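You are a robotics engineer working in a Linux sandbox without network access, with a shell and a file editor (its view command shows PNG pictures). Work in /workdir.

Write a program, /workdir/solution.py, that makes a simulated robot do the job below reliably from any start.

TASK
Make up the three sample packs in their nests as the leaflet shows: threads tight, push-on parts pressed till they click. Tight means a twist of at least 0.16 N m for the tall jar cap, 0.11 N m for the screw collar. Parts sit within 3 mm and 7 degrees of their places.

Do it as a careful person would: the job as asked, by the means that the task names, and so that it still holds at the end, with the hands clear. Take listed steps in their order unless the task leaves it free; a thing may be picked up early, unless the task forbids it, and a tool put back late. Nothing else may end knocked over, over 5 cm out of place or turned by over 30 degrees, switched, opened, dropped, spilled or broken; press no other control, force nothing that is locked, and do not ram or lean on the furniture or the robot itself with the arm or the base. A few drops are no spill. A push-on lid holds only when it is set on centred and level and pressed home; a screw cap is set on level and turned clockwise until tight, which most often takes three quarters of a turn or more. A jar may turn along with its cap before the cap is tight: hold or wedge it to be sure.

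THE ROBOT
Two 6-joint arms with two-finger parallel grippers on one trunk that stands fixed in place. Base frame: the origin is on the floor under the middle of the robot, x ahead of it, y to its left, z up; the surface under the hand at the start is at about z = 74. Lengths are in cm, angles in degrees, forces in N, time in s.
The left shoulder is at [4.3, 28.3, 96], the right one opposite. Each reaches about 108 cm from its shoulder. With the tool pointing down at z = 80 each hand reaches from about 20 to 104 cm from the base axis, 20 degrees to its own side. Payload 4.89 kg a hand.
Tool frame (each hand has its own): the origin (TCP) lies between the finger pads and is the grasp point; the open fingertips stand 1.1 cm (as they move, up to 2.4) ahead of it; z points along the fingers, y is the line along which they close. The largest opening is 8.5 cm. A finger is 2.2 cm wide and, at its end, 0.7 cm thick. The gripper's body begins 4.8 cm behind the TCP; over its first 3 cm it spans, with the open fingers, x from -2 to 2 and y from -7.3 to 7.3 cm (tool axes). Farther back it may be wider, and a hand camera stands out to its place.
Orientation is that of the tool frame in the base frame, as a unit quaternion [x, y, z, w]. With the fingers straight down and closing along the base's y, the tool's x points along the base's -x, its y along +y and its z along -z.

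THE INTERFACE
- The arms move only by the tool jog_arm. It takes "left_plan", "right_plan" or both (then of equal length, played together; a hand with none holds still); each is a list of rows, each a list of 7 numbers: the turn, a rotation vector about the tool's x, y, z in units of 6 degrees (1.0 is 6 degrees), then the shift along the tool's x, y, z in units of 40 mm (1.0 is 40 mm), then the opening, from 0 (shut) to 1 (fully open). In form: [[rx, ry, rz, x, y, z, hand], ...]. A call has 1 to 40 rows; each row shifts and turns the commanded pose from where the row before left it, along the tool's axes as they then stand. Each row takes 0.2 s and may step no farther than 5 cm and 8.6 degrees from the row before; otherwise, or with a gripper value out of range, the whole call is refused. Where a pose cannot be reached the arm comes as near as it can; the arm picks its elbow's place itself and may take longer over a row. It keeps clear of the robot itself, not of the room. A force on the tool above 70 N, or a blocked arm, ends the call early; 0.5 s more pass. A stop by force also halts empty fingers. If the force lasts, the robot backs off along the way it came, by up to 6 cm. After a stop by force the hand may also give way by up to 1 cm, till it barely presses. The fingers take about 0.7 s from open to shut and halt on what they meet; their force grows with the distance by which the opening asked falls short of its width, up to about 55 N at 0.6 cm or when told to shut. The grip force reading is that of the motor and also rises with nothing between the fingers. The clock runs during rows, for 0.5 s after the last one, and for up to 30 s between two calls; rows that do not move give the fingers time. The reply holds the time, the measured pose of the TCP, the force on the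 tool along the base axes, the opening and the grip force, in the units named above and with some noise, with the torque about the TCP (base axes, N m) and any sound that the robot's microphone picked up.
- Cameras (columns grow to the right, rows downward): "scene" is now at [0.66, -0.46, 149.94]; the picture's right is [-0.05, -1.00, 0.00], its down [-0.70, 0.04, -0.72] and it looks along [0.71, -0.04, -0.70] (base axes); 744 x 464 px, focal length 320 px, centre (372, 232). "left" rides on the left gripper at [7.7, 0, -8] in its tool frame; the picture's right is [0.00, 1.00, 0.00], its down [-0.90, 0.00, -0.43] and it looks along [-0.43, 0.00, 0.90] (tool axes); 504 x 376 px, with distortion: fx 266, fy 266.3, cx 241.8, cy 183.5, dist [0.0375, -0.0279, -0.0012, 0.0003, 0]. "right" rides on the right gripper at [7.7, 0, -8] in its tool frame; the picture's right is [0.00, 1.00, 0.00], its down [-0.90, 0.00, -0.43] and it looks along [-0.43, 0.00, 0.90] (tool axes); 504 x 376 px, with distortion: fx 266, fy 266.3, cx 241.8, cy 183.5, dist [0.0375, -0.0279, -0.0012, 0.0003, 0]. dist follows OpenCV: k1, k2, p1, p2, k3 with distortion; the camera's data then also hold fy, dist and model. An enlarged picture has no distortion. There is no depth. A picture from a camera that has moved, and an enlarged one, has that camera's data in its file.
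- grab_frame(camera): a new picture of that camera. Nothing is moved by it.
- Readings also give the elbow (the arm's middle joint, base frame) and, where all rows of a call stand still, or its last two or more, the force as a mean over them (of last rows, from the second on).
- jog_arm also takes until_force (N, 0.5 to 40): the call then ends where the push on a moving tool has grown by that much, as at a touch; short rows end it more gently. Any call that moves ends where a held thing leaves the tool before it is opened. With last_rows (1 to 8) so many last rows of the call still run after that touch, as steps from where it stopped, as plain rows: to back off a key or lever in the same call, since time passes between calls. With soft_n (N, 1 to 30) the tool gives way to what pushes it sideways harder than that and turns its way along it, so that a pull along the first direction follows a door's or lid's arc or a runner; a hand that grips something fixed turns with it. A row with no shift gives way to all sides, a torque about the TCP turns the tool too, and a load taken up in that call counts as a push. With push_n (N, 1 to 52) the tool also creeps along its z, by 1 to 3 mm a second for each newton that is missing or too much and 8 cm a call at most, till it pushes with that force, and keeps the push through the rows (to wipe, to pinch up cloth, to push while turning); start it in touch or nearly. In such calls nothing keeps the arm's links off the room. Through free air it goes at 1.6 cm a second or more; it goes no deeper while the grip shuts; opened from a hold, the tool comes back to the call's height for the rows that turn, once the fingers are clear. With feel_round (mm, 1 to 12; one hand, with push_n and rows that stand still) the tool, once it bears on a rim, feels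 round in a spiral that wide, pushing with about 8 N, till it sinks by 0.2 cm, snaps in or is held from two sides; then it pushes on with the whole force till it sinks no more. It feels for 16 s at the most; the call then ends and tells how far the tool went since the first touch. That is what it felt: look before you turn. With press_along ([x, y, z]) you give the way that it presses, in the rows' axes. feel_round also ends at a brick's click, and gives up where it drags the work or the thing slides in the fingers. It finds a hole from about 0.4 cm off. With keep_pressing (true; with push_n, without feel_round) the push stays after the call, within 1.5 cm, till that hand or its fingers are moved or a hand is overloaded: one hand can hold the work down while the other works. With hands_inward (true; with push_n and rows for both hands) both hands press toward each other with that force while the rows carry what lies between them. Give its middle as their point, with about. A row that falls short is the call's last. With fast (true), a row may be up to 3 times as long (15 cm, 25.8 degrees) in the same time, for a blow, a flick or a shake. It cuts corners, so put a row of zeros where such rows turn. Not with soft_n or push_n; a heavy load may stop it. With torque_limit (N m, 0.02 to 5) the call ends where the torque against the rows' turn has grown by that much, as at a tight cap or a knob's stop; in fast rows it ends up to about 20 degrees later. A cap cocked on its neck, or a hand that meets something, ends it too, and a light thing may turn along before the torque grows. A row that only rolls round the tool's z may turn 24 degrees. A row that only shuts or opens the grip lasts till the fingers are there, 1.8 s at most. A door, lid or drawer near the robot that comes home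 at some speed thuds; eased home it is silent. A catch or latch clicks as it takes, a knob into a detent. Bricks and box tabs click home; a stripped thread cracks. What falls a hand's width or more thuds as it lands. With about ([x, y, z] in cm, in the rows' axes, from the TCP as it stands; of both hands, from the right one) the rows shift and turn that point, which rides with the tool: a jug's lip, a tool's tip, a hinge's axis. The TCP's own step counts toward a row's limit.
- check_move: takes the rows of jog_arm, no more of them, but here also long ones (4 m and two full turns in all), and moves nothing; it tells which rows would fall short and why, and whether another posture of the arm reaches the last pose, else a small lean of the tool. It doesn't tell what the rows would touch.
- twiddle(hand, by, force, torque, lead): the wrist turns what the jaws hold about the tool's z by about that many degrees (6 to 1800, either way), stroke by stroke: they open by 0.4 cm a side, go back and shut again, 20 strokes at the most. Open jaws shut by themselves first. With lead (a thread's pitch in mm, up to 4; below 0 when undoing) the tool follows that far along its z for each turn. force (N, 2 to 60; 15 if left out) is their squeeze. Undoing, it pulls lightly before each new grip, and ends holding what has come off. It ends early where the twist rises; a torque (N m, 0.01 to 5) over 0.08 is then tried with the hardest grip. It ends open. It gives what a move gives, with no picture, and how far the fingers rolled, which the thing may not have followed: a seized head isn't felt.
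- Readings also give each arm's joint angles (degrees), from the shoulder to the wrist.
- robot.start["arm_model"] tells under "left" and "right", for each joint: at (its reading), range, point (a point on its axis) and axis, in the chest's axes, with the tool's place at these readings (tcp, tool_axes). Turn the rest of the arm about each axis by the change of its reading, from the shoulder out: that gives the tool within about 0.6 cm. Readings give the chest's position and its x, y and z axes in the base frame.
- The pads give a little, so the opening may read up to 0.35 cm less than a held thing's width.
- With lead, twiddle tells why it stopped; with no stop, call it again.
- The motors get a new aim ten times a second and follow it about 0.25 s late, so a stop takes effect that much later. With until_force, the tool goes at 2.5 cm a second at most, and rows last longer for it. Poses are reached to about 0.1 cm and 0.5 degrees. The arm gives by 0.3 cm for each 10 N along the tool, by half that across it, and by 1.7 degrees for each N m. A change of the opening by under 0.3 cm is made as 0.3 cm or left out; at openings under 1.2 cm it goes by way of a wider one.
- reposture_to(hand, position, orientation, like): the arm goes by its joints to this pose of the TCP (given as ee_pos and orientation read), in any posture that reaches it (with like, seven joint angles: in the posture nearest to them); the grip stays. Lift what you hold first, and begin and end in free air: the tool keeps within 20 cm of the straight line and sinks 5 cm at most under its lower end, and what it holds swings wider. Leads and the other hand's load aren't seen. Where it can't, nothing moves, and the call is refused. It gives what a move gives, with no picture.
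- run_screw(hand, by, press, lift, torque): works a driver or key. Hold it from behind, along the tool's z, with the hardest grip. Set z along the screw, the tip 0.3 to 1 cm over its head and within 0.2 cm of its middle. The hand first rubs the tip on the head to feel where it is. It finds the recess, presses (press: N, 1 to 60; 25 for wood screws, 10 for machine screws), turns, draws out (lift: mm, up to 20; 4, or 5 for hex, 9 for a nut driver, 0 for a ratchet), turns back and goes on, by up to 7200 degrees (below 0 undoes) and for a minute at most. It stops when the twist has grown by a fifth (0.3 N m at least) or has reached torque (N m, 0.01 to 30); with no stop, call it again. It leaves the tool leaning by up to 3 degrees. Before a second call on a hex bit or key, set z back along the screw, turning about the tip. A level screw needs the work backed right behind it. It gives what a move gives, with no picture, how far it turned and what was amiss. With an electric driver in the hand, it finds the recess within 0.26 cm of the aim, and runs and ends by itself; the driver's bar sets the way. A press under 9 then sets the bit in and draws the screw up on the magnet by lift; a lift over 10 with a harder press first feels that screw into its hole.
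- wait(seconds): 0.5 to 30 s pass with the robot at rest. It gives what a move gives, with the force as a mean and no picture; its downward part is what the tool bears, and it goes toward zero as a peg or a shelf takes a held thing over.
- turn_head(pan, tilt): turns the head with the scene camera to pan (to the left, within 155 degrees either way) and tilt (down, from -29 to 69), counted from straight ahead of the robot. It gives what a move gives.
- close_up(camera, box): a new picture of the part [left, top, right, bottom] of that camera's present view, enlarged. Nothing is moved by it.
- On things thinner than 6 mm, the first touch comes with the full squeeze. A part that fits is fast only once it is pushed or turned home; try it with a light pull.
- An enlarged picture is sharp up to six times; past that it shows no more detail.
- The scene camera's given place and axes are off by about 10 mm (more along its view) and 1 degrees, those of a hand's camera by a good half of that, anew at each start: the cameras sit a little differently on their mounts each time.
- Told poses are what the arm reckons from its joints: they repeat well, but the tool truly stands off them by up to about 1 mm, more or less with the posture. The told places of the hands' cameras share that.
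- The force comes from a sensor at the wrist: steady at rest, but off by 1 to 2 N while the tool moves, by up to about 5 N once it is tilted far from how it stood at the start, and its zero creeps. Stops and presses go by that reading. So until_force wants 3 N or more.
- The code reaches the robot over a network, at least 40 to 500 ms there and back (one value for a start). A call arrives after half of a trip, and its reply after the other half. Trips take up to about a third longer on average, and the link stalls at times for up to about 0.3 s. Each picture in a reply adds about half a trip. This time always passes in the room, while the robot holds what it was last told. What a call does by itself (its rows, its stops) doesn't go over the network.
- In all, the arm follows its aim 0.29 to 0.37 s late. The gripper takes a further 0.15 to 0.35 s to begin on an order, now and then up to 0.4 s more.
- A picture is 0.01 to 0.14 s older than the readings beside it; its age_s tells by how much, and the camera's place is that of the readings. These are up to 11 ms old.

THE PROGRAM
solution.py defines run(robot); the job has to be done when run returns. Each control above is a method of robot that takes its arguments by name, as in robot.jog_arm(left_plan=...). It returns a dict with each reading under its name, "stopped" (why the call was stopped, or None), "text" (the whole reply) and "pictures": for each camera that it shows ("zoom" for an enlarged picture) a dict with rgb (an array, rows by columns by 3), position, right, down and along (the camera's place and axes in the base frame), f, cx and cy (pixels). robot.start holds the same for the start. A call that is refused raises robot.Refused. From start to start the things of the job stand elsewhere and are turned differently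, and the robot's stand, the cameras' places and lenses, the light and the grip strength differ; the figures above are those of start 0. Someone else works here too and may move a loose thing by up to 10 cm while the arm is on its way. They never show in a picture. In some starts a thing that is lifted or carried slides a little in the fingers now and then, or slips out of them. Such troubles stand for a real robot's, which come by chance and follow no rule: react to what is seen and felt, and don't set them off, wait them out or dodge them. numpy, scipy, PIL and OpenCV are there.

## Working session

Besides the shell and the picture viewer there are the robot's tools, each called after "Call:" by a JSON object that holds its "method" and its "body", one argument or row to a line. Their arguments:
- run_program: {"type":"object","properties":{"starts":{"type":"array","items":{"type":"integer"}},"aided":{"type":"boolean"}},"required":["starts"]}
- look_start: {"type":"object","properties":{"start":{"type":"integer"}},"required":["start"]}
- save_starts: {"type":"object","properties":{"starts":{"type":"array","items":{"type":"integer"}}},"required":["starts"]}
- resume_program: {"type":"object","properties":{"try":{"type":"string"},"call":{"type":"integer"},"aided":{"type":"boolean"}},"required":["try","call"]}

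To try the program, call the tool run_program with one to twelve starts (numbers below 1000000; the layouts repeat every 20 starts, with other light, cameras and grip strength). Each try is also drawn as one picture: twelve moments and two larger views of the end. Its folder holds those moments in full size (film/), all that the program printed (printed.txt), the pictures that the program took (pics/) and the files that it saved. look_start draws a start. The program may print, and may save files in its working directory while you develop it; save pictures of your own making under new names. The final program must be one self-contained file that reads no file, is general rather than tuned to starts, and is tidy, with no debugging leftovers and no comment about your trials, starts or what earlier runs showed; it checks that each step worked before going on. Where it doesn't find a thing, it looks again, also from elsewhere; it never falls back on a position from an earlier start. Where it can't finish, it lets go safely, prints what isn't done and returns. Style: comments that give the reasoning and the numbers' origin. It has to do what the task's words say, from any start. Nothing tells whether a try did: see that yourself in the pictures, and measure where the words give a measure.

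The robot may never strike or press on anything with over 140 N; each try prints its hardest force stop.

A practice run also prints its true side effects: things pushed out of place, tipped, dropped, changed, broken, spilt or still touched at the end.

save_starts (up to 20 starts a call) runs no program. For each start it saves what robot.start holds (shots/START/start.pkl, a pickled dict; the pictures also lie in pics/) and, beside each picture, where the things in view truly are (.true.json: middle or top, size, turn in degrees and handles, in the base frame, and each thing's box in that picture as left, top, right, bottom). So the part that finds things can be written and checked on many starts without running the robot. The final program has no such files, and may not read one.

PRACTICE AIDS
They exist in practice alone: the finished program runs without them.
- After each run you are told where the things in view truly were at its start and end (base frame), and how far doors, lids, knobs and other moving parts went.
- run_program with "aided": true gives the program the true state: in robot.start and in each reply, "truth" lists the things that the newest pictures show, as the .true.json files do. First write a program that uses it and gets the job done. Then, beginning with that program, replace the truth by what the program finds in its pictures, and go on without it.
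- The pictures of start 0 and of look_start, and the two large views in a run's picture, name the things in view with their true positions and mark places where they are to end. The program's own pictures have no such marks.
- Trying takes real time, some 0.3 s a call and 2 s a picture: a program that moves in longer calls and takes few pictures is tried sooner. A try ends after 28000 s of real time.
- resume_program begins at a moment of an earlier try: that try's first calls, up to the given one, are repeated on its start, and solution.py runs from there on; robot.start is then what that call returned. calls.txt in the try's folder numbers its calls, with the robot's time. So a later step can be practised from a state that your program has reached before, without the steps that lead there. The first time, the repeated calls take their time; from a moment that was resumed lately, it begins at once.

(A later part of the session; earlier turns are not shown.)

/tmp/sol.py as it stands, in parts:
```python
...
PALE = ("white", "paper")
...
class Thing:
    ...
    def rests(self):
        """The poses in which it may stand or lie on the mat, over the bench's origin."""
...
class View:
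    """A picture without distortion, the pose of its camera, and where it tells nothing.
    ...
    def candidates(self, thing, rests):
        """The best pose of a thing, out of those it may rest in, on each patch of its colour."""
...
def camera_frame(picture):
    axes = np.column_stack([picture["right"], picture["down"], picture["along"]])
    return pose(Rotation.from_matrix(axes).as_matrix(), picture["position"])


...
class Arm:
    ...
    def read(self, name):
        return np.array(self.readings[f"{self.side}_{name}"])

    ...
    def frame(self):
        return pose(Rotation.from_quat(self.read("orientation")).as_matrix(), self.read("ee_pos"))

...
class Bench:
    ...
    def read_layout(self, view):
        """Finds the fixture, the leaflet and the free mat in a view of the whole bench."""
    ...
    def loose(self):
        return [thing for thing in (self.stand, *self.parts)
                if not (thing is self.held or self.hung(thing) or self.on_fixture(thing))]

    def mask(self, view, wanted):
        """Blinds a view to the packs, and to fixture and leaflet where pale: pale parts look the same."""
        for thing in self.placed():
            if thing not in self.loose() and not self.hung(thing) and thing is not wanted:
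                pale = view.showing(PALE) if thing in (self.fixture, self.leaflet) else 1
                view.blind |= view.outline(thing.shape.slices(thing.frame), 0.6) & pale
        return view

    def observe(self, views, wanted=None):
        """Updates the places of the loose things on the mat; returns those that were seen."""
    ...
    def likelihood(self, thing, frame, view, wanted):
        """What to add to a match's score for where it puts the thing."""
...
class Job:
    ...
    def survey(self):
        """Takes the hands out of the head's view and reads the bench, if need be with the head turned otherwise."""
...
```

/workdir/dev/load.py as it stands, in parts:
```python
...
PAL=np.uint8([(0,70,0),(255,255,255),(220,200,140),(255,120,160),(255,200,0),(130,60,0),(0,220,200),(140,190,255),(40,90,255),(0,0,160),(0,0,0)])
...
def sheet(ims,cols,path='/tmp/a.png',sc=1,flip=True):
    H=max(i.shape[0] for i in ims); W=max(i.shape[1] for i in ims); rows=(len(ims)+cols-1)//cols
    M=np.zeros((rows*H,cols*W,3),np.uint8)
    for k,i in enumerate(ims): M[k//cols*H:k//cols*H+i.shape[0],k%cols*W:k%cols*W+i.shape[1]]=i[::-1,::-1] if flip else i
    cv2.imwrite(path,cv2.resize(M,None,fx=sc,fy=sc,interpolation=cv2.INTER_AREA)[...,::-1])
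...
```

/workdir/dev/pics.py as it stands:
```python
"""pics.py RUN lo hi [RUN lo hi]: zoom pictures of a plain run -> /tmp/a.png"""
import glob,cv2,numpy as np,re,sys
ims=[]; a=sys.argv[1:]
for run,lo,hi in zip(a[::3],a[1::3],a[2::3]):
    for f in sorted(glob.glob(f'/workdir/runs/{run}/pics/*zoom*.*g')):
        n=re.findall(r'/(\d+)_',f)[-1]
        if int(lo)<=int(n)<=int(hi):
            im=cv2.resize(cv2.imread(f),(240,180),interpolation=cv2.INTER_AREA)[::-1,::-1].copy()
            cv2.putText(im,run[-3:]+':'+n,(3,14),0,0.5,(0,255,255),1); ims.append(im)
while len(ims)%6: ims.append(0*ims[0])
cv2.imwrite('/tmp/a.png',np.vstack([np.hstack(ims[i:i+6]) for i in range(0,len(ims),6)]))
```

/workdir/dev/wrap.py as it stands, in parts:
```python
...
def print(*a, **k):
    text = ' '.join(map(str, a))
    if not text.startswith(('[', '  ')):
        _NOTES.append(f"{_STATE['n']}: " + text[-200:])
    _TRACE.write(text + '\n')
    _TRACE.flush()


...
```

Call:
{"method": "run_program", "body": {
  "starts": [710020,710124,710226,710330,710435,710536,710638,710739,710843,710951,711054,711157]
}}

```text
start 710020: the program ran to its end; ended at 694 s after 392 calls; force stops 0; side effects: none; picture: runs/046_start710020/film.png
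truly, at the start (base frame, cm): square jar middle [65.2, -4.5, 76.3], turned -47.0 degrees; refill pod middle [73.9, 32.5, 76.2], turned -28.0 degrees; sealing disc middle [97.5, 39.3, 75.0], turned -149.0 degrees; square bottle middle [94.3, -22.4, 78.0], turned 22.0 degrees; dip tube pump middle [82.9, -17.7, 79.2], turned -65.0 degrees; airless barrel middle [79.3, -39.3, 77.9], turned 155.0 degrees; follower piston middle [69.5, -13.6, 74.8], turned 4.0 degrees; tall jar cap middle [60.9, 15.8, 75.5], turned 42.0 degrees; screw collar middle [59.8, -22.8, 74.9], turned 29.0 degrees; spout head middle [86.1, -32.6, 75.0], turned 25.0 degrees; airless pump middle [72.5, -45.2, 75.8], turned 143.0 degrees; airless actuator middle [90.5, 40.4, 74.8], turned 143.0 degrees; blue overcap middle [85.5, 32.0, 75.5], turned 84.0 degrees; dip tube stand middle [82.9, -17.7, 77.6], turned -65.0 degrees
truly, at the end (base frame, cm): square jar middle [78.5, 9.6, 77.7], turned -92.0 degrees; refill pod middle [78.5, 9.6, 78.2], turned -48.0 degrees; sealing disc middle [78.5, 9.6, 80.8], turned -167.0 degrees; square bottle middle [78.5, 1.0, 79.4], turned -92.0 degrees; dip tube pump middle [78.6, 1.0, 81.4], turned -56.0 degrees; airless barrel middle [78.5, -7.6, 79.3], turned -90.0 degrees; follower piston middle [78.6, -7.6, 76.6], turned 27.0 degrees; tall jar cap middle [78.5, 9.6, 80.7], turned -134.0 degrees; screw collar middle [78.5, 1.0, 83.0], turned 48.0 degrees; spout head middle [77.7, 1.0, 86.0], turned -90.0 degrees; airless pump middle [78.5, -7.6, 84.1], turned 171.0 degrees; blue overcap middle [78.5, -7.6, 85.8], turned 49.0 degrees
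trying again: the airless actuator is not where it was
all three packs are made up

start 710124: the program ran to its end; ended at 676 s after 394 calls; force stops 0; side effects: none; picture: runs/046_start710124/film.png
truly, at the start (base frame, cm): square jar middle [70.6, 26.1, 76.3], turned -109.0 degrees; refill pod middle [74.9, 11.3, 76.2], turned -89.0 degrees; sealing disc middle [81.8, 30.0, 75.0], turned 102.0 degrees; square bottle middle [64.4, -56.3, 78.0], turned -147.0 degrees; dip tube pump middle [82.5, -40.1, 79.2], turned -109.0 degrees; airless barrel middle [51.3, -45.2, 77.9], turned 150.0 degrees; follower piston middle [73.3, -28.7, 74.8], turned -138.0 degrees; tall jar cap middle [54.8, -4.1, 75.5], turned 19.0 degrees; screw collar middle [75.5, -10.7, 74.9], turned 159.0 degrees; spout head middle [73.5, -35.6, 75.0], turned -164.0 degrees; airless pump middle [58.2, -20.7, 75.8], turned 61.0 degrees; airless actuator middle [61.0, 35.1, 74.8], turned 56.0 degrees; blue overcap middle [48.8, 11.6, 75.5], turned -14.0 degrees; dip tube stand middle [82.5, -40.1, 77.6], turned -109.0 degrees
truly, at the end (base frame, cm): square jar middle [68.5, -0.4, 77.7], turned -92.0 degrees; refill pod middle [68.5, -0.4, 78.2], turned -106.0 degrees; square bottle middle [68.5, -9.0, 79.4], turned -90.0 degrees; airless barrel middle [68.5, -17.6, 79.3], turned -90.0 degrees; follower piston middle [68.5, -17.6, 76.6], turned -121.0 degrees; tall jar cap middle [68.5, -0.4, 80.7], turned -153.0 degrees; screw collar middle [68.5, -9.0, 83.0], turned 168.0 degrees; spout head middle [67.7, -9.0, 86.0], turned -90.0 degrees; airless pump middle [68.5, -17.6, 84.1], turned 61.0 degrees; airless actuator middle [68.5, -17.6, 85.9], turned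 11.0 degrees; blue overcap middle [68.5, -17.6, 85.8], turned -29.0 degrees
all three packs are made up

start 710226: the program ran to its end; ended at 784 s after 386 calls; force stops 0; side effects: none; picture: runs/046_start710226/film.png
truly, at the start (base frame, cm): square jar middle [60.5, 26.8, 76.3], turned -36.0 degrees; refill pod middle [64.4, 14.1, 76.2], turned -43.0 degrees; sealing disc middle [76.0, 31.0, 75.0], turned 163.0 degrees; square bottle middle [62.2, -29.8, 78.0], turned -127.0 degrees; dip tube pump middle [70.7, -38.1, 79.2], turned -84.0 degrees; airless barrel middle [53.3, -49.6, 77.9], turned -82.0 degrees; follower piston middle [56.4, -44.1, 74.8], turned 30.0 degrees; tall jar cap middle [46.9, 10.7, 75.5], turned -88.0 degrees; screw collar middle [69.9, -20.7, 74.9], turned 121.0 degrees; spout head middle [69.6, -14.7, 75.0], turned 118.0 degrees; airless pump middle [52.9, -38.4, 75.8], turned -89.0 degrees; airless actuator middle [73.4, 22.0, 74.8], turned 174.0 degrees; blue overcap middle [43.3, -11.1, 75.5], turned -136.0 degrees; dip tube stand middle [70.7, -38.1, 77.6], turned -84.0 degrees; leaflet middle [85.9, -10.3, 87.3], turned -84.0 degrees
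truly, at the end (base frame, cm): square jar middle [58.5, -0.4, 77.7], turned -92.0 degrees; refill pod middle [58.5, -0.4, 78.2], turned -59.0 degrees; sealing disc middle [58.4, -0.4, 80.8], turned 132.0 degrees; square bottle middle [58.5, -9.0, 79.4], turned -91.0 degrees; dip tube pump middle [58.5, -9.0, 81.4], turned -55.0 degrees; airless barrel middle [58.5, -17.6, 79.3], turned -89.0 degrees; tall jar cap middle [58.5, -0.4, 80.7], turned 86.0 degrees; screw collar middle [58.5, -9.0, 83.0], turned 143.0 degrees; spout head middle [57.6, -9.0, 86.0], turned -89.0 degrees; airless pump middle [58.5, -17.6, 84.1], turned -75.0 degrees; airless actuator middle [58.5, -17.6, 85.9], turned 139.0 degrees; blue overcap middle [58.5, -17.6, 85.8], turned -136.0 degrees
all three packs are made up

start 710330: the program ran to its end; ended at 699 s after 395 calls; force stops 0; side effects: none; picture: runs/046_start710330/film.png
truly, at the start (base frame, cm): square jar middle [73.7, -11.4, 76.3], turned -16.0 degrees; refill pod middle [48.0, -18.7, 76.2], turned 168.0 degrees; sealing disc middle [50.0, 1.3, 75.0], turned 146.0 degrees; square bottle middle [58.1, -55.8, 78.0], turned -42.0 degrees; dip tube pump middle [75.3, -35.1, 79.2], turned -93.0 degrees; airless barrel middle [75.3, -52.0, 77.9], turned -37.0 degrees; follower piston middle [54.4, -26.4, 74.8], turned 84.0 degrees; tall jar cap middle [64.7, 32.8, 75.5], turned -129.0 degrees; screw collar middle [62.5, -31.5, 74.9], turned 7.0 degrees; spout head middle [55.4, -17.0, 75.0], turned 96.0 degrees; airless pump middle [40.7, -40.7, 75.8], turned 16.0 degrees; airless actuator middle [73.4, -4.1, 74.8], turned 26.0 degrees; blue overcap middle [77.3, 24.6, 75.5], turned 133.0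 degrees; dip tube stand middle [75.3, -35.1, 77.6], turned -93.0 degrees; leaflet middle [91.4, -7.9, 87.3], turned -93.0 degrees
truly, at the end (base frame, cm): square jar middle [63.5, -0.4, 77.7], turned -92.0 degrees; refill pod middle [63.5, -0.4, 78.2], turned -177.0 degrees; sealing disc middle [63.5, -0.4, 80.8], turned 153.0 degrees; square bottle middle [63.5, -9.0, 79.4], turned -91.0 degrees; dip tube pump middle [63.6, -9.0, 81.4], turned -80.0 degrees; airless barrel middle [63.5, -17.6, 79.3], turned -94.0 degrees; follower piston middle [63.5, -17.7, 76.6], turned 94.0 degrees; tall jar cap middle [63.5, -0.4, 80.7], turned 28.0 degrees; screw collar middle [63.5, -9.0, 83.0], turned 30.0 degrees; spout head middle [62.7, -9.0, 86.0], turned -91.0 degrees; airless pump middle [63.5, -17.6, 84.1], turned 46.0 degrees; airless actuator middle [63.5, -17.6, 85.9], turned 25.0 degrees; blue overcap middle [63.5, -17.6, 85.8], turned 102.0 degrees
all three packs are made up

start 710435: the program ran to its end; ended at 932 s after 399 calls; force stops 0; side effects: none; picture: runs/046_start710435/film.png
truly, at the start (base frame, cm): square jar middle [75.8, 25.1, 76.3], turned 48.0 degrees; refill pod middle [86.0, 37.7, 76.2], turned -176.0 degrees; sealing disc middle [57.5, 6.8, 75.0], turned 28.0 degrees; square bottle middle [76.1, -32.8, 78.0], turned 119.0 degrees; dip tube pump middle [82.2, -42.6, 79.2], turned -96.0 degrees; airless barrel middle [53.2, -44.6, 77.9], turned 115.0 degrees; follower piston middle [94.4, -41.7, 74.8], turned 78.0 degrees; tall jar cap middle [59.0, 19.8, 75.5], turned -78.0 degrees; screw collar middle [70.7, -48.3, 74.9], turned -13.0 degrees; spout head middle [49.1, -20.7, 75.0], turned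 -9.0 degrees; airless pump middle [66.9, -40.3, 75.8], turned -155.0 degrees; airless actuator middle [75.1, 13.6, 74.8], turned 100.0 degrees; blue overcap middle [63.4, -0.3, 75.5], turned 134.0 degrees; dip tube stand middle [82.2, -42.6, 77.6], turned -96.0 degrees
truly, at the end (base frame, cm): square jar middle [73.5, -0.4, 77.7], turned -92.0 degrees; refill pod middle [73.5, -0.4, 78.2], turned 154.0 degrees; sealing disc middle [73.5, -0.4, 80.8], turned 26.0 degrees; square bottle middle [73.5, -9.0, 79.4], turned -92.0 degrees; airless barrel middle [73.5, -17.6, 79.3], turned -90.0 degrees; follower piston middle [73.5, -17.6, 76.6], turned 110.0 degrees; tall jar cap middle [73.5, -0.4, 80.7], turned 96.0 degrees; screw collar middle [73.5, -9.0, 83.0], turned 21.0 degrees; spout head middle [72.7, -9.0, 86.0], turned -89.0 degrees; airless pump middle [73.5, -17.6, 84.1], turned -141.0 degrees; airless actuator middle [73.5, -17.6, 85.9], turned 68.0 degrees; blue overcap middle [73.5, -17.6, 85.8], turned 119.0 degrees
all three packs are made up

start 710536: the program ran to its end; ended at 727 s after 391 calls; force stops 0; side effects: none; picture: runs/046_start710536/film.png
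truly, at the start (base frame, cm): square jar middle [63.1, -3.9, 76.3], turned 18.0 degrees; refill pod middle [90.9, 19.8, 76.2], turned 122.0 degrees; sealing disc middle [55.5, 17.3, 75.0], turned -51.0 degrees; square bottle middle [66.5, -42.9, 78.0], turned 96.0 degrees; dip tube pump middle [79.9, -23.6, 79.2], turned -106.0 degrees; airless barrel middle [84.0, -8.6, 77.9], turned 163.0 degrees; follower piston middle [80.0, -30.6, 74.8], turned -59.0 degrees; tall jar cap middle [64.8, 29.9, 75.5], turned -176.0 degrees; screw collar middle [63.5, -27.0, 74.9], turned 174.0 degrees; spout head middle [60.0, -11.4, 75.0], turned -162.0 degrees; airless pump middle [62.8, -17.1, 75.8], turned 164.0 degrees; airless actuator middle [97.0, 35.8, 74.8], turned 97.0 degrees; blue overcap middle [76.9, 21.4, 75.5], turned -27.0 degrees; dip tube stand middle [79.9, -23.6, 77.6], turned -106.0 degrees
truly, at the end (base frame, cm): square jar middle [73.5, 9.6, 77.7], turned -91.0 degrees; refill pod middle [73.5, 9.6, 78.2], turned 121.0 degrees; sealing disc middle [73.5, 9.6, 80.7], turned -66.0 degrees; square bottle middle [73.5, 1.0, 79.4], turned -92.0 degrees; dip tube pump middle [73.6, 1.0, 81.4], turned -93.0 degrees; airless barrel middle [73.5, -7.6, 79.3], turned -90.0 degrees; follower piston middle [73.6, -7.6, 76.6], turned -39.0 degrees; tall jar cap middle [73.5, 9.6, 80.7], turned -1.0 degrees; screw collar middle [73.5, 1.0, 83.0], turned -164.0 degrees; spout head middle [72.7, 1.0, 86.0], turned -89.0 degrees; airless pump middle [73.5, -7.6, 84.1], turned 178.0 degrees; airless actuator middle [73.5, -7.6, 85.9], turned 67.0 degrees; blue overcap middle [73.5, -7.6, 85.8], turned -57.0 degrees
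all three packs are made up

start 710638: the program ran to its end; ended at 2048 s after 762 calls; force stops 0; side effects: none; picture: runs/046_start710638/film.png
truly, at the start (base frame, cm): square jar middle [59.2, 31.4, 76.3], turned 128.0 degrees; refill pod middle [83.9, 3.3, 76.2], turned 152.0 degrees; sealing disc middle [80.2, 27.6, 75.0], turned 136.0 degrees; square bottle middle [48.4, -18.1, 78.0], turned 124.0 degrees; dip tube pump middle [75.1, -25.9, 79.2], turned -116.0 degrees; airless barrel middle [84.5, -7.6, 77.9], turned 63.0 degrees; follower piston middle [61.1, -24.8, 74.8], turned 66.0 degrees; tall jar cap middle [56.9, 14.5, 75.5], turned 12.0 degrees; screw collar middle [86.5, -46.1, 74.9], turned -143.0 degrees; spout head middle [62.2, -33.4, 75.0], turned 165.0 degrees; airless pump middle [93.2, -30.0, 75.8], turned 162.0 degrees; airless actuator middle [87.1, 14.6, 74.8], turned 163.0 degrees; blue overcap middle [87.9, 25.1, 75.5], turned -79.0 degrees; dip tube stand middle [75.1, -25.9, 77.6], turned -116.0 degrees
truly, at the end (base frame, cm): square jar middle [73.5, 4.6, 77.7], turned -92.0 degrees; refill pod middle [73.5, 4.6, 78.2], turned 150.0 degrees; sealing disc middle [73.5, 4.6, 80.8], turned 118.0 degrees; square bottle middle [73.5, -4.0, 79.4], turned -91.0 degrees; airless barrel middle [73.5, -12.6, 79.3], turned -87.0 degrees; tall jar cap middle [73.5, 4.6, 80.7], turned -174.0 degrees; screw collar middle [73.5, -4.0, 83.0], turned -105.0 degrees; spout head middle [72.7, -4.0, 86.0], turned -87.0 degrees; airless pump middle [73.5, -12.6, 84.1], turned 178.0 degrees; airless actuator middle [73.5, -12.6, 85.9], turned 134.0 degrees; blue overcap middle [73.5, -12.6, 85.8], turned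 -109.0 degrees
trying again: the follower piston is not where it was
trying again: the sealing disc is not where it was
trying again: the sealing disc is not where it was
trying again: the sealing disc is not where it was
trying again: the sealing disc is not where it was
trying again: the airless pump is nowhere to be seen
trying again: the airless pump is nowhere to be seen
all three packs are made up

start 710739: the program ran to its end; ended at 750 s after 391 calls; force stops 0; side effects: none; picture: runs/046_start710739/film.png
truly, at the start (base frame, cm): square jar middle [80.8, 7.1, 76.3], turned -132.0 degrees; refill pod middle [55.1, 43.3, 76.2], turned -115.0 degrees; sealing disc middle [81.7, 50.0, 75.0], turned -75.0 degrees; square bottle middle [72.2, -47.1, 78.0], turned 99.0 degrees; dip tube pump middle [73.4, -20.8, 79.2], turned -53.0 degrees; airless barrel middle [88.7, -34.7, 77.9], turned 150.0 degrees; follower piston middle [77.0, -28.4, 74.8], turned -117.0 degrees; tall jar cap middle [90.4, 31.1, 75.5], turned -160.0 degrees; screw collar middle [82.2, -20.4, 74.9], turned -67.0 degrees; spout head middle [61.8, -24.2, 75.0], turned 94.0 degrees; airless pump middle [58.0, -43.6, 75.8], turned -126.0 degrees; airless actuator middle [77.0, 41.7, 74.8], turned 53.0 degrees; blue overcap middle [70.7, 26.8, 75.5], turned 53.0 degrees; dip tube stand middle [73.4, -20.8, 77.6], turned -53.0 degrees
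truly, at the end (base frame, cm): square jar middle [68.5, 9.6, 77.7], turned -91.0 degrees; refill pod middle [68.5, 9.6, 78.2], turned -146.0 degrees; sealing disc middle [68.5, 9.6, 80.7], turned -106.0 degrees; square bottle middle [68.5, 1.0, 79.4], turned -91.0 degrees; dip tube pump middle [68.5, 1.1, 81.4], turned -38.0 degrees; airless barrel middle [68.5, -7.6, 79.3], turned -93.0 degrees; tall jar cap middle [68.5, 9.6, 80.7], turned -1.0 degrees; screw collar middle [68.5, 1.0, 83.0], turned -42.0 degrees; spout head middle [67.6, 1.1, 86.0], turned -90.0 degrees; airless pump middle [68.5, -7.6, 84.1], turned -96.0 degrees; airless actuator middle [68.5, -7.6, 85.9], turned 24.0 degrees; blue overcap middle [68.5, -7.6, 85.8], turned 24.0 degrees
all three packs are made up

start 710843: the program ran to its end; ended at 808 s after 417 calls; force stops 0; side effects: none; picture: runs/046_start710843/film.png
truly, at the start (base frame, cm): square jar middle [87.8, 27.8, 76.3], turned 150.0 degrees; refill pod middle [53.3, -7.5, 76.2], turned 10.0 degrees; sealing disc middle [75.6, 15.4, 75.0], turned -35.0 degrees; square bottle middle [54.8, -35.7, 78.0], turned 40.0 degrees; dip tube pump middle [78.0, -39.9, 79.2], turned -51.0 degrees; airless barrel middle [87.6, -33.1, 77.9], turned 179.0 degrees; follower piston middle [87.7, -55.8, 74.8], turned -163.0 degrees; tall jar cap middle [62.6, 33.6, 75.5], turned -24.0 degrees; screw collar middle [64.5, -8.3, 74.9], turned -172.0 degrees; spout head middle [64.6, -1.9, 75.0], turned 11.0 degrees; airless pump middle [81.0, -48.5, 75.8], turned 60.0 degrees; airless actuator middle [59.4, -5.3, 74.8], turned -73.0 degrees; blue overcap middle [80.9, -12.4, 75.5], turned -177.0 degrees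; dip tube stand middle [78.0, -39.9, 77.6], turned -51.0 degrees
truly, at the end (base frame, cm): square jar middle [73.5, -0.4, 77.7], turned -91.0 degrees; refill pod middle [73.5, -0.4, 78.2], turned 7.0 degrees; sealing disc middle [73.5, -0.4, 80.7], turned -51.0 degrees; square bottle middle [73.5, -9.0, 79.4], turned -92.0 degrees; airless barrel middle [73.5, -17.6, 79.3], turned -92.0 degrees; tall jar cap middle [73.5, -0.4, 80.7], turned 129.0 degrees; screw collar middle [73.5, -9.0, 83.0], turned -165.0 degrees; spout head middle [72.7, -9.0, 86.0], turned -90.0 degrees; airless pump middle [73.5, -17.6, 84.1], turned 89.0 degrees; airless actuator middle [73.5, -17.6, 85.9], turned -90.0 degrees; blue overcap middle [73.5, -17.6, 85.8], turned 165.0 degrees
all three packs are made up

start 710951: the program ran to its end; ended at 807 s after 388 calls; force stops 0; side effects: none; picture: runs/046_start710951/film.png
truly, at the start (base frame, cm): square jar middle [57.7, 22.3, 76.3], turned -172.0 degrees; refill pod middle [80.9, -6.5, 76.2], turned -80.0 degrees; sealing disc middle [79.3, 12.5, 75.0], turned 60.0 degrees; square bottle middle [52.3, 4.0, 78.0], turned -148.0 degrees; dip tube pump middle [71.6, -19.7, 79.2], turned -78.0 degrees; airless barrel middle [81.7, -31.7, 77.9], turned 151.0 degrees; follower piston middle [59.6, -22.7, 74.8], turned -115.0 degrees; tall jar cap middle [70.0, 55.9, 75.5], turned 25.0 degrees; screw collar middle [73.7, -40.8, 74.9], turned -128.0 degrees; spout head middle [57.0, -38.8, 75.0], turned -159.0 degrees; airless pump middle [56.5, -11.5, 75.8], turned 99.0 degrees; airless actuator middle [70.3, 36.9, 74.8], turned 61.0 degrees; blue overcap middle [68.0, 30.1, 75.5], turned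 28.0 degrees; dip tube stand middle [71.6, -19.7, 77.6], turned -78.0 degrees
truly, at the end (base frame, cm): square jar middle [68.5, 14.6, 77.7], turned -92.0 degrees; refill pod middle [68.5, 14.6, 78.2], turned -65.0 degrees; sealing disc middle [68.5, 14.6, 80.8], turned 59.0 degrees; square bottle middle [68.5, 6.0, 79.4], turned -92.0 degrees; dip tube pump middle [68.5, 6.0, 81.4], turned -66.0 degrees; airless barrel middle [68.5, -2.6, 79.3], turned -90.0 degrees; tall jar cap middle [68.5, 14.6, 80.7], turned -176.0 degrees; screw collar middle [68.5, 6.0, 83.0], turned -93.0 degrees; spout head middle [67.6, 6.0, 86.0], turned -89.0 degrees; airless pump middle [68.5, -2.6, 84.1], turned 115.0 degrees; airless actuator middle [68.5, -2.6, 85.9], turned 33.0 degrees; blue overcap middle [68.5, -2.6, 85.8], turned -1.0 degrees
all three packs are made up

start 711054: the program ran to its end; ended at 829 s after 403 calls; force stops 0; side effects: none; picture: runs/046_start711054/film.png
truly, at the start (base frame, cm): square jar middle [47.1, -2.4, 76.3], turned -100.0 degrees; refill pod middle [69.6, 25.6, 76.2], turned -18.0 degrees; sealing disc middle [49.4, 18.6, 75.0], turned 39.0 degrees; square bottle middle [71.8, -11.4, 78.0], turned 82.0 degrees; dip tube pump middle [76.4, -39.9, 79.2], turned -55.0 degrees; airless barrel middle [53.3, -20.8, 77.9], turned 59.0 degrees; follower piston middle [49.8, -11.6, 74.8], turned -99.0 degrees; tall jar cap middle [61.9, 21.1, 75.5], turned 179.0 degrees; screw collar middle [88.7, -44.3, 74.9], turned -88.0 degrees; spout head middle [64.5, -27.9, 75.0], turned 155.0 degrees; airless pump middle [59.0, -31.8, 75.8], turned -2.0 degrees; airless actuator middle [52.9, 5.2, 74.8], turned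 67.0 degrees; blue overcap middle [87.3, 27.0, 75.5], turned 23.0 degrees; dip tube stand middle [76.4, -39.9, 77.6], turned -55.0 degrees; leaflet middle [93.2, -11.9, 87.3], turned -94.0 degrees
truly, at the end (base frame, cm): square jar middle [63.5, -0.4, 77.7], turned -92.0 degrees; refill pod middle [63.5, -0.4, 78.2], turned -49.0 degrees; sealing disc middle [63.5, -0.4, 80.8], turned 23.0 degrees; square bottle middle [63.5, -9.0, 79.4], turned -92.0 degrees; dip tube pump middle [63.5, -9.0, 81.4], turned -27.0 degrees; airless barrel middle [63.5, -17.6, 79.3], turned -89.0 degrees; follower piston middle [63.5, -17.6, 76.6], turned -93.0 degrees; tall jar cap middle [63.5, -0.4, 80.7], turned -25.0 degrees; screw collar middle [63.5, -9.0, 83.0], turned -51.0 degrees; spout head middle [62.7, -9.0, 86.0], turned -90.0 degrees; airless pump middle [63.5, -17.6, 84.1], turned 14.0 degrees; airless actuator middle [63.5, -17.6, 85.9], turned 53.0 degrees; blue overcap middle [63.5, -17.6, 85.8], turned -7.0 degrees
all three packs are made up

start 711157: the program ran to its end; ended at 817 s after 424 calls; force stops 0; side effects: none; picture: runs/046_start711157/film.png
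truly, at the start (base frame, cm): square jar middle [56.1, 35.8, 76.3], turned 42.0 degrees; refill pod middle [78.1, -5.1, 76.2], turned -91.0 degrees; sealing disc middle [77.6, 24.8, 75.0], turned -73.0 degrees; square bottle middle [47.9, -10.7, 78.0], turned -67.0 degrees; dip tube pump middle [65.4, -33.4, 79.2], turned -121.0 degrees; airless barrel middle [55.5, -50.9, 77.9], turned 31.0 degrees; follower piston middle [57.6, -32.6, 74.8], turned 122.0 degrees; tall jar cap middle [67.2, 22.2, 75.5], turned 157.0 degrees; screw collar middle [60.6, -14.9, 74.9], turned 179.0 degrees; spout head middle [77.8, -14.0, 75.0], turned -86.0 degrees; airless pump middle [87.2, -35.6, 75.8], turned 44.0 degrees; airless actuator middle [43.7, 14.3, 74.8], turned -80.0 degrees; blue overcap middle [84.1, 32.3, 75.5], turned 157.0 degrees; dip tube stand middle [65.4, -33.4, 77.6], turned -121.0 degrees
truly, at the end (base frame, cm): square jar middle [68.5, 9.6, 77.7], turned -92.0 degrees; refill pod middle [68.5, 9.6, 78.2], turned -76.0 degrees; sealing disc middle [68.5, 9.6, 80.8], turned -88.0 degrees; square bottle middle [68.5, 1.0, 79.4], turned -91.0 degrees; dip tube pump middle [68.5, 1.0, 81.4], turned -94.0 degrees; airless barrel middle [68.5, -7.6, 79.3], turned -90.0 degrees; tall jar cap middle [68.5, 9.6, 80.7], turned -31.0 degrees; screw collar middle [68.5, 1.0, 83.0], turned -158.0 degrees; spout head middle [67.7, 1.0, 86.0], turned -88.0 degrees; airless pump middle [68.5, -7.6, 84.1], turned 71.0 degrees; blue overcap middle [68.5, -7.6, 85.8], turned 127.0 degrees
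trying again: the square jar is not where it was
all three packs are made up
```

```bash
cd /workdir; cmp solution.py /tmp/final_v7.py && echo same; cat runs/046_start710638/printed.txt; ls runs/046_start710638/pics | grep -c 'zoom.png'; python3 dev/pics.py 046_start710638 150 260
```

```text
same
trying again: the follower piston is not where it was
trying again: the sealing disc is not where it was
trying again: the sealing disc is not where it was
trying again: the sealing disc is not where it was
trying again: the sealing disc is not where it was
trying again: the airless pump is nowhere to be seen
trying again: the airless pump is nowhere to be seen
all three packs are made up
258
```

View /tmp/a.png

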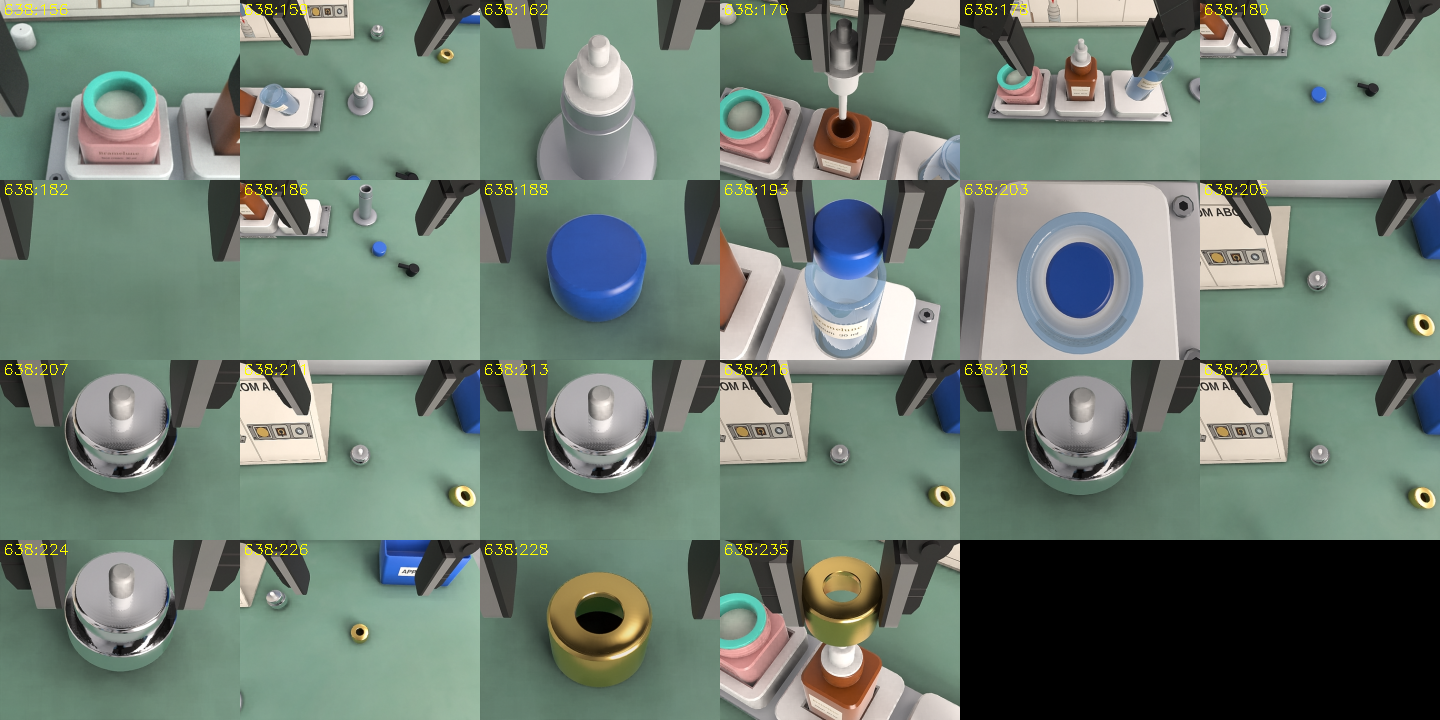

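```bash
cd /workdir; export OPENBLAS_NUM_THREADS=1; cat > dev/survey.py <<'E'
exec(open('/workdir/dev/load.py').read())
import json
def pic(path):
    p=json.load(open(path+'.json')); f=(glob.glob(path+'.png')+glob.glob(path+'.jpg'))[0]; p['rgb']=cv2.imread(f)[...,::-1].copy(); return p
def survey_pics(run):
    return [pic(f'{run}/pics/005_scene')]+[pic(f'{run}/pics/{n:03d}_zoom') for n in range(6,12)]
E
python3 - <<'E'
exec(open('/workdir/dev/survey.py').read())
P=survey_pics('runs/046_start710638')
b=Bench(); w=View(P[0],camera_frame(P[0])); b.read_layout(w); print(w.mat,b.fixture.frame[:3,3])
vs=[View(p,camera_frame(p),w.mat) for p in P[1:]]
ims=[]
for k,v in enumerate(vs):
    b.mask(v,None)
    for t in b.loose():
        if t.colours==PALE:
            for f,s in v.candidates(t,t.rests()):
                l=b.likelihood(t,f,v,False)
                if l>-1 and s>.35: print(k,f'{t.name:18s}',f[:2,3],round(s,2))
b.observe(vs)
for t in b.loose(): print(t.name,None if t.frame is None else t.frame[:2,3])
for k in (3,4,5): ims+= [P[1+k]['rgb'],PAL[vs[k].names]]
sheet(ims,2,flip=False,sc=.8)
E
```

```text
[-0.236 -0.126  4.846] [76.151 -2.524 74.   ]
0 sealing disc       [82.178 30.539] 0.38
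1 dip tube stand     [ 77.518 -25.044] 0.5
1 sealing disc       [ 76.412 -25.556] 0.49
1 airless pump       [ 75.692 -25.498] 0.58
1 airless actuator   [ 77.057 -23.241] 0.46
2 dip tube stand     [ 77.596 -25.083] 0.55
2 sealing disc       [ 76.231 -25.21 ] 0.46
2 airless pump       [ 75.687 -25.428] 0.58
2 airless actuator   [ 77.408 -23.349] 0.51
3 dip tube stand     [83.525 30.967] 0.42
3 sealing disc       [89.806 17.662] 0.55
3 sealing disc       [82.613 30.742] 0.64
3 airless pump       [88.368 17.15 ] 0.52
3 airless pump       [81.545 30.71 ] 0.59
3 airless actuator   [89.748 17.133] 0.83
3 airless actuator   [82.175 31.739] 0.48
4 dip tube stand     [ 98.169 -21.924] 0.47
4 dip tube stand     [ 77.468 -25.13 ] 0.81
4 sealing disc       [ 98.435 -29.871] 0.65
4 sealing disc       [ 98.389 -29.802] 0.65
4 sealing disc       [90.015 17.372] 0.55
4 sealing disc       [ 77.158 -24.01 ] 0.42
4 airless pump       [ 96.756 -29.267] 0.62
4 airless pump       [ 96.711 -29.284] 0.62
4 airless pump       [88.484 17.122] 0.52
4 airless pump       [ 82.729 -26.991] 0.55
4 airless actuator   [ 98.069 -30.391] 0.43
4 airless actuator   [89.725 17.115] 0.83
4 airless actuator   [89.717  5.399] 0.37
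4 airless actuator   [ 85.578 -27.891] 0.43
4 airless actuator   [82.765 29.444] 0.51
5 dip tube stand     [ 98.279 -21.943] 0.48
5 dip tube stand     [ 77.498 -25.105] 0.74
5 sealing disc       [ 98.538 -29.646] 0.63
5 sealing disc       [ 98.6   -29.801] 0.63
5 sealing disc       [ 83.908 -27.441] 0.46
5 airless pump       [ 96.957 -29.326] 0.56
5 airless pump       [ 97.323 -29.435] 0.56
5 airless pump       [ 75.661 -25.513] 0.58
5 airless pump       [ 79.836 -72.442] 0.47
5 airless pump       [ 68.429 -67.804] 0.53
5 airless actuator   [ 98.689 -29.277] 0.46
5 airless actuator   [ 77.563 -23.313] 0.53
5 airless actuator   [ 71.826 -73.434] 0.4
dip tube stand [ 77.468 -25.13 ]
square jar [60.475 34.061]
square bottle [ 49.429 -17.314]
airless barrel [87.224 -6.027]
refill pod [86.487  5.196]
follower piston [ 62.726 -24.125]
sealing disc [ 98.435 -29.871]
screw collar [ 89.464 -45.702]
airless pump [81.545 30.71 ]
tall jar cap [58.202 16.47 ]
spout head [ 63.745 -33.726]
airless actuator [89.725 17.115]
blue overcap [90.713 28.118]
```

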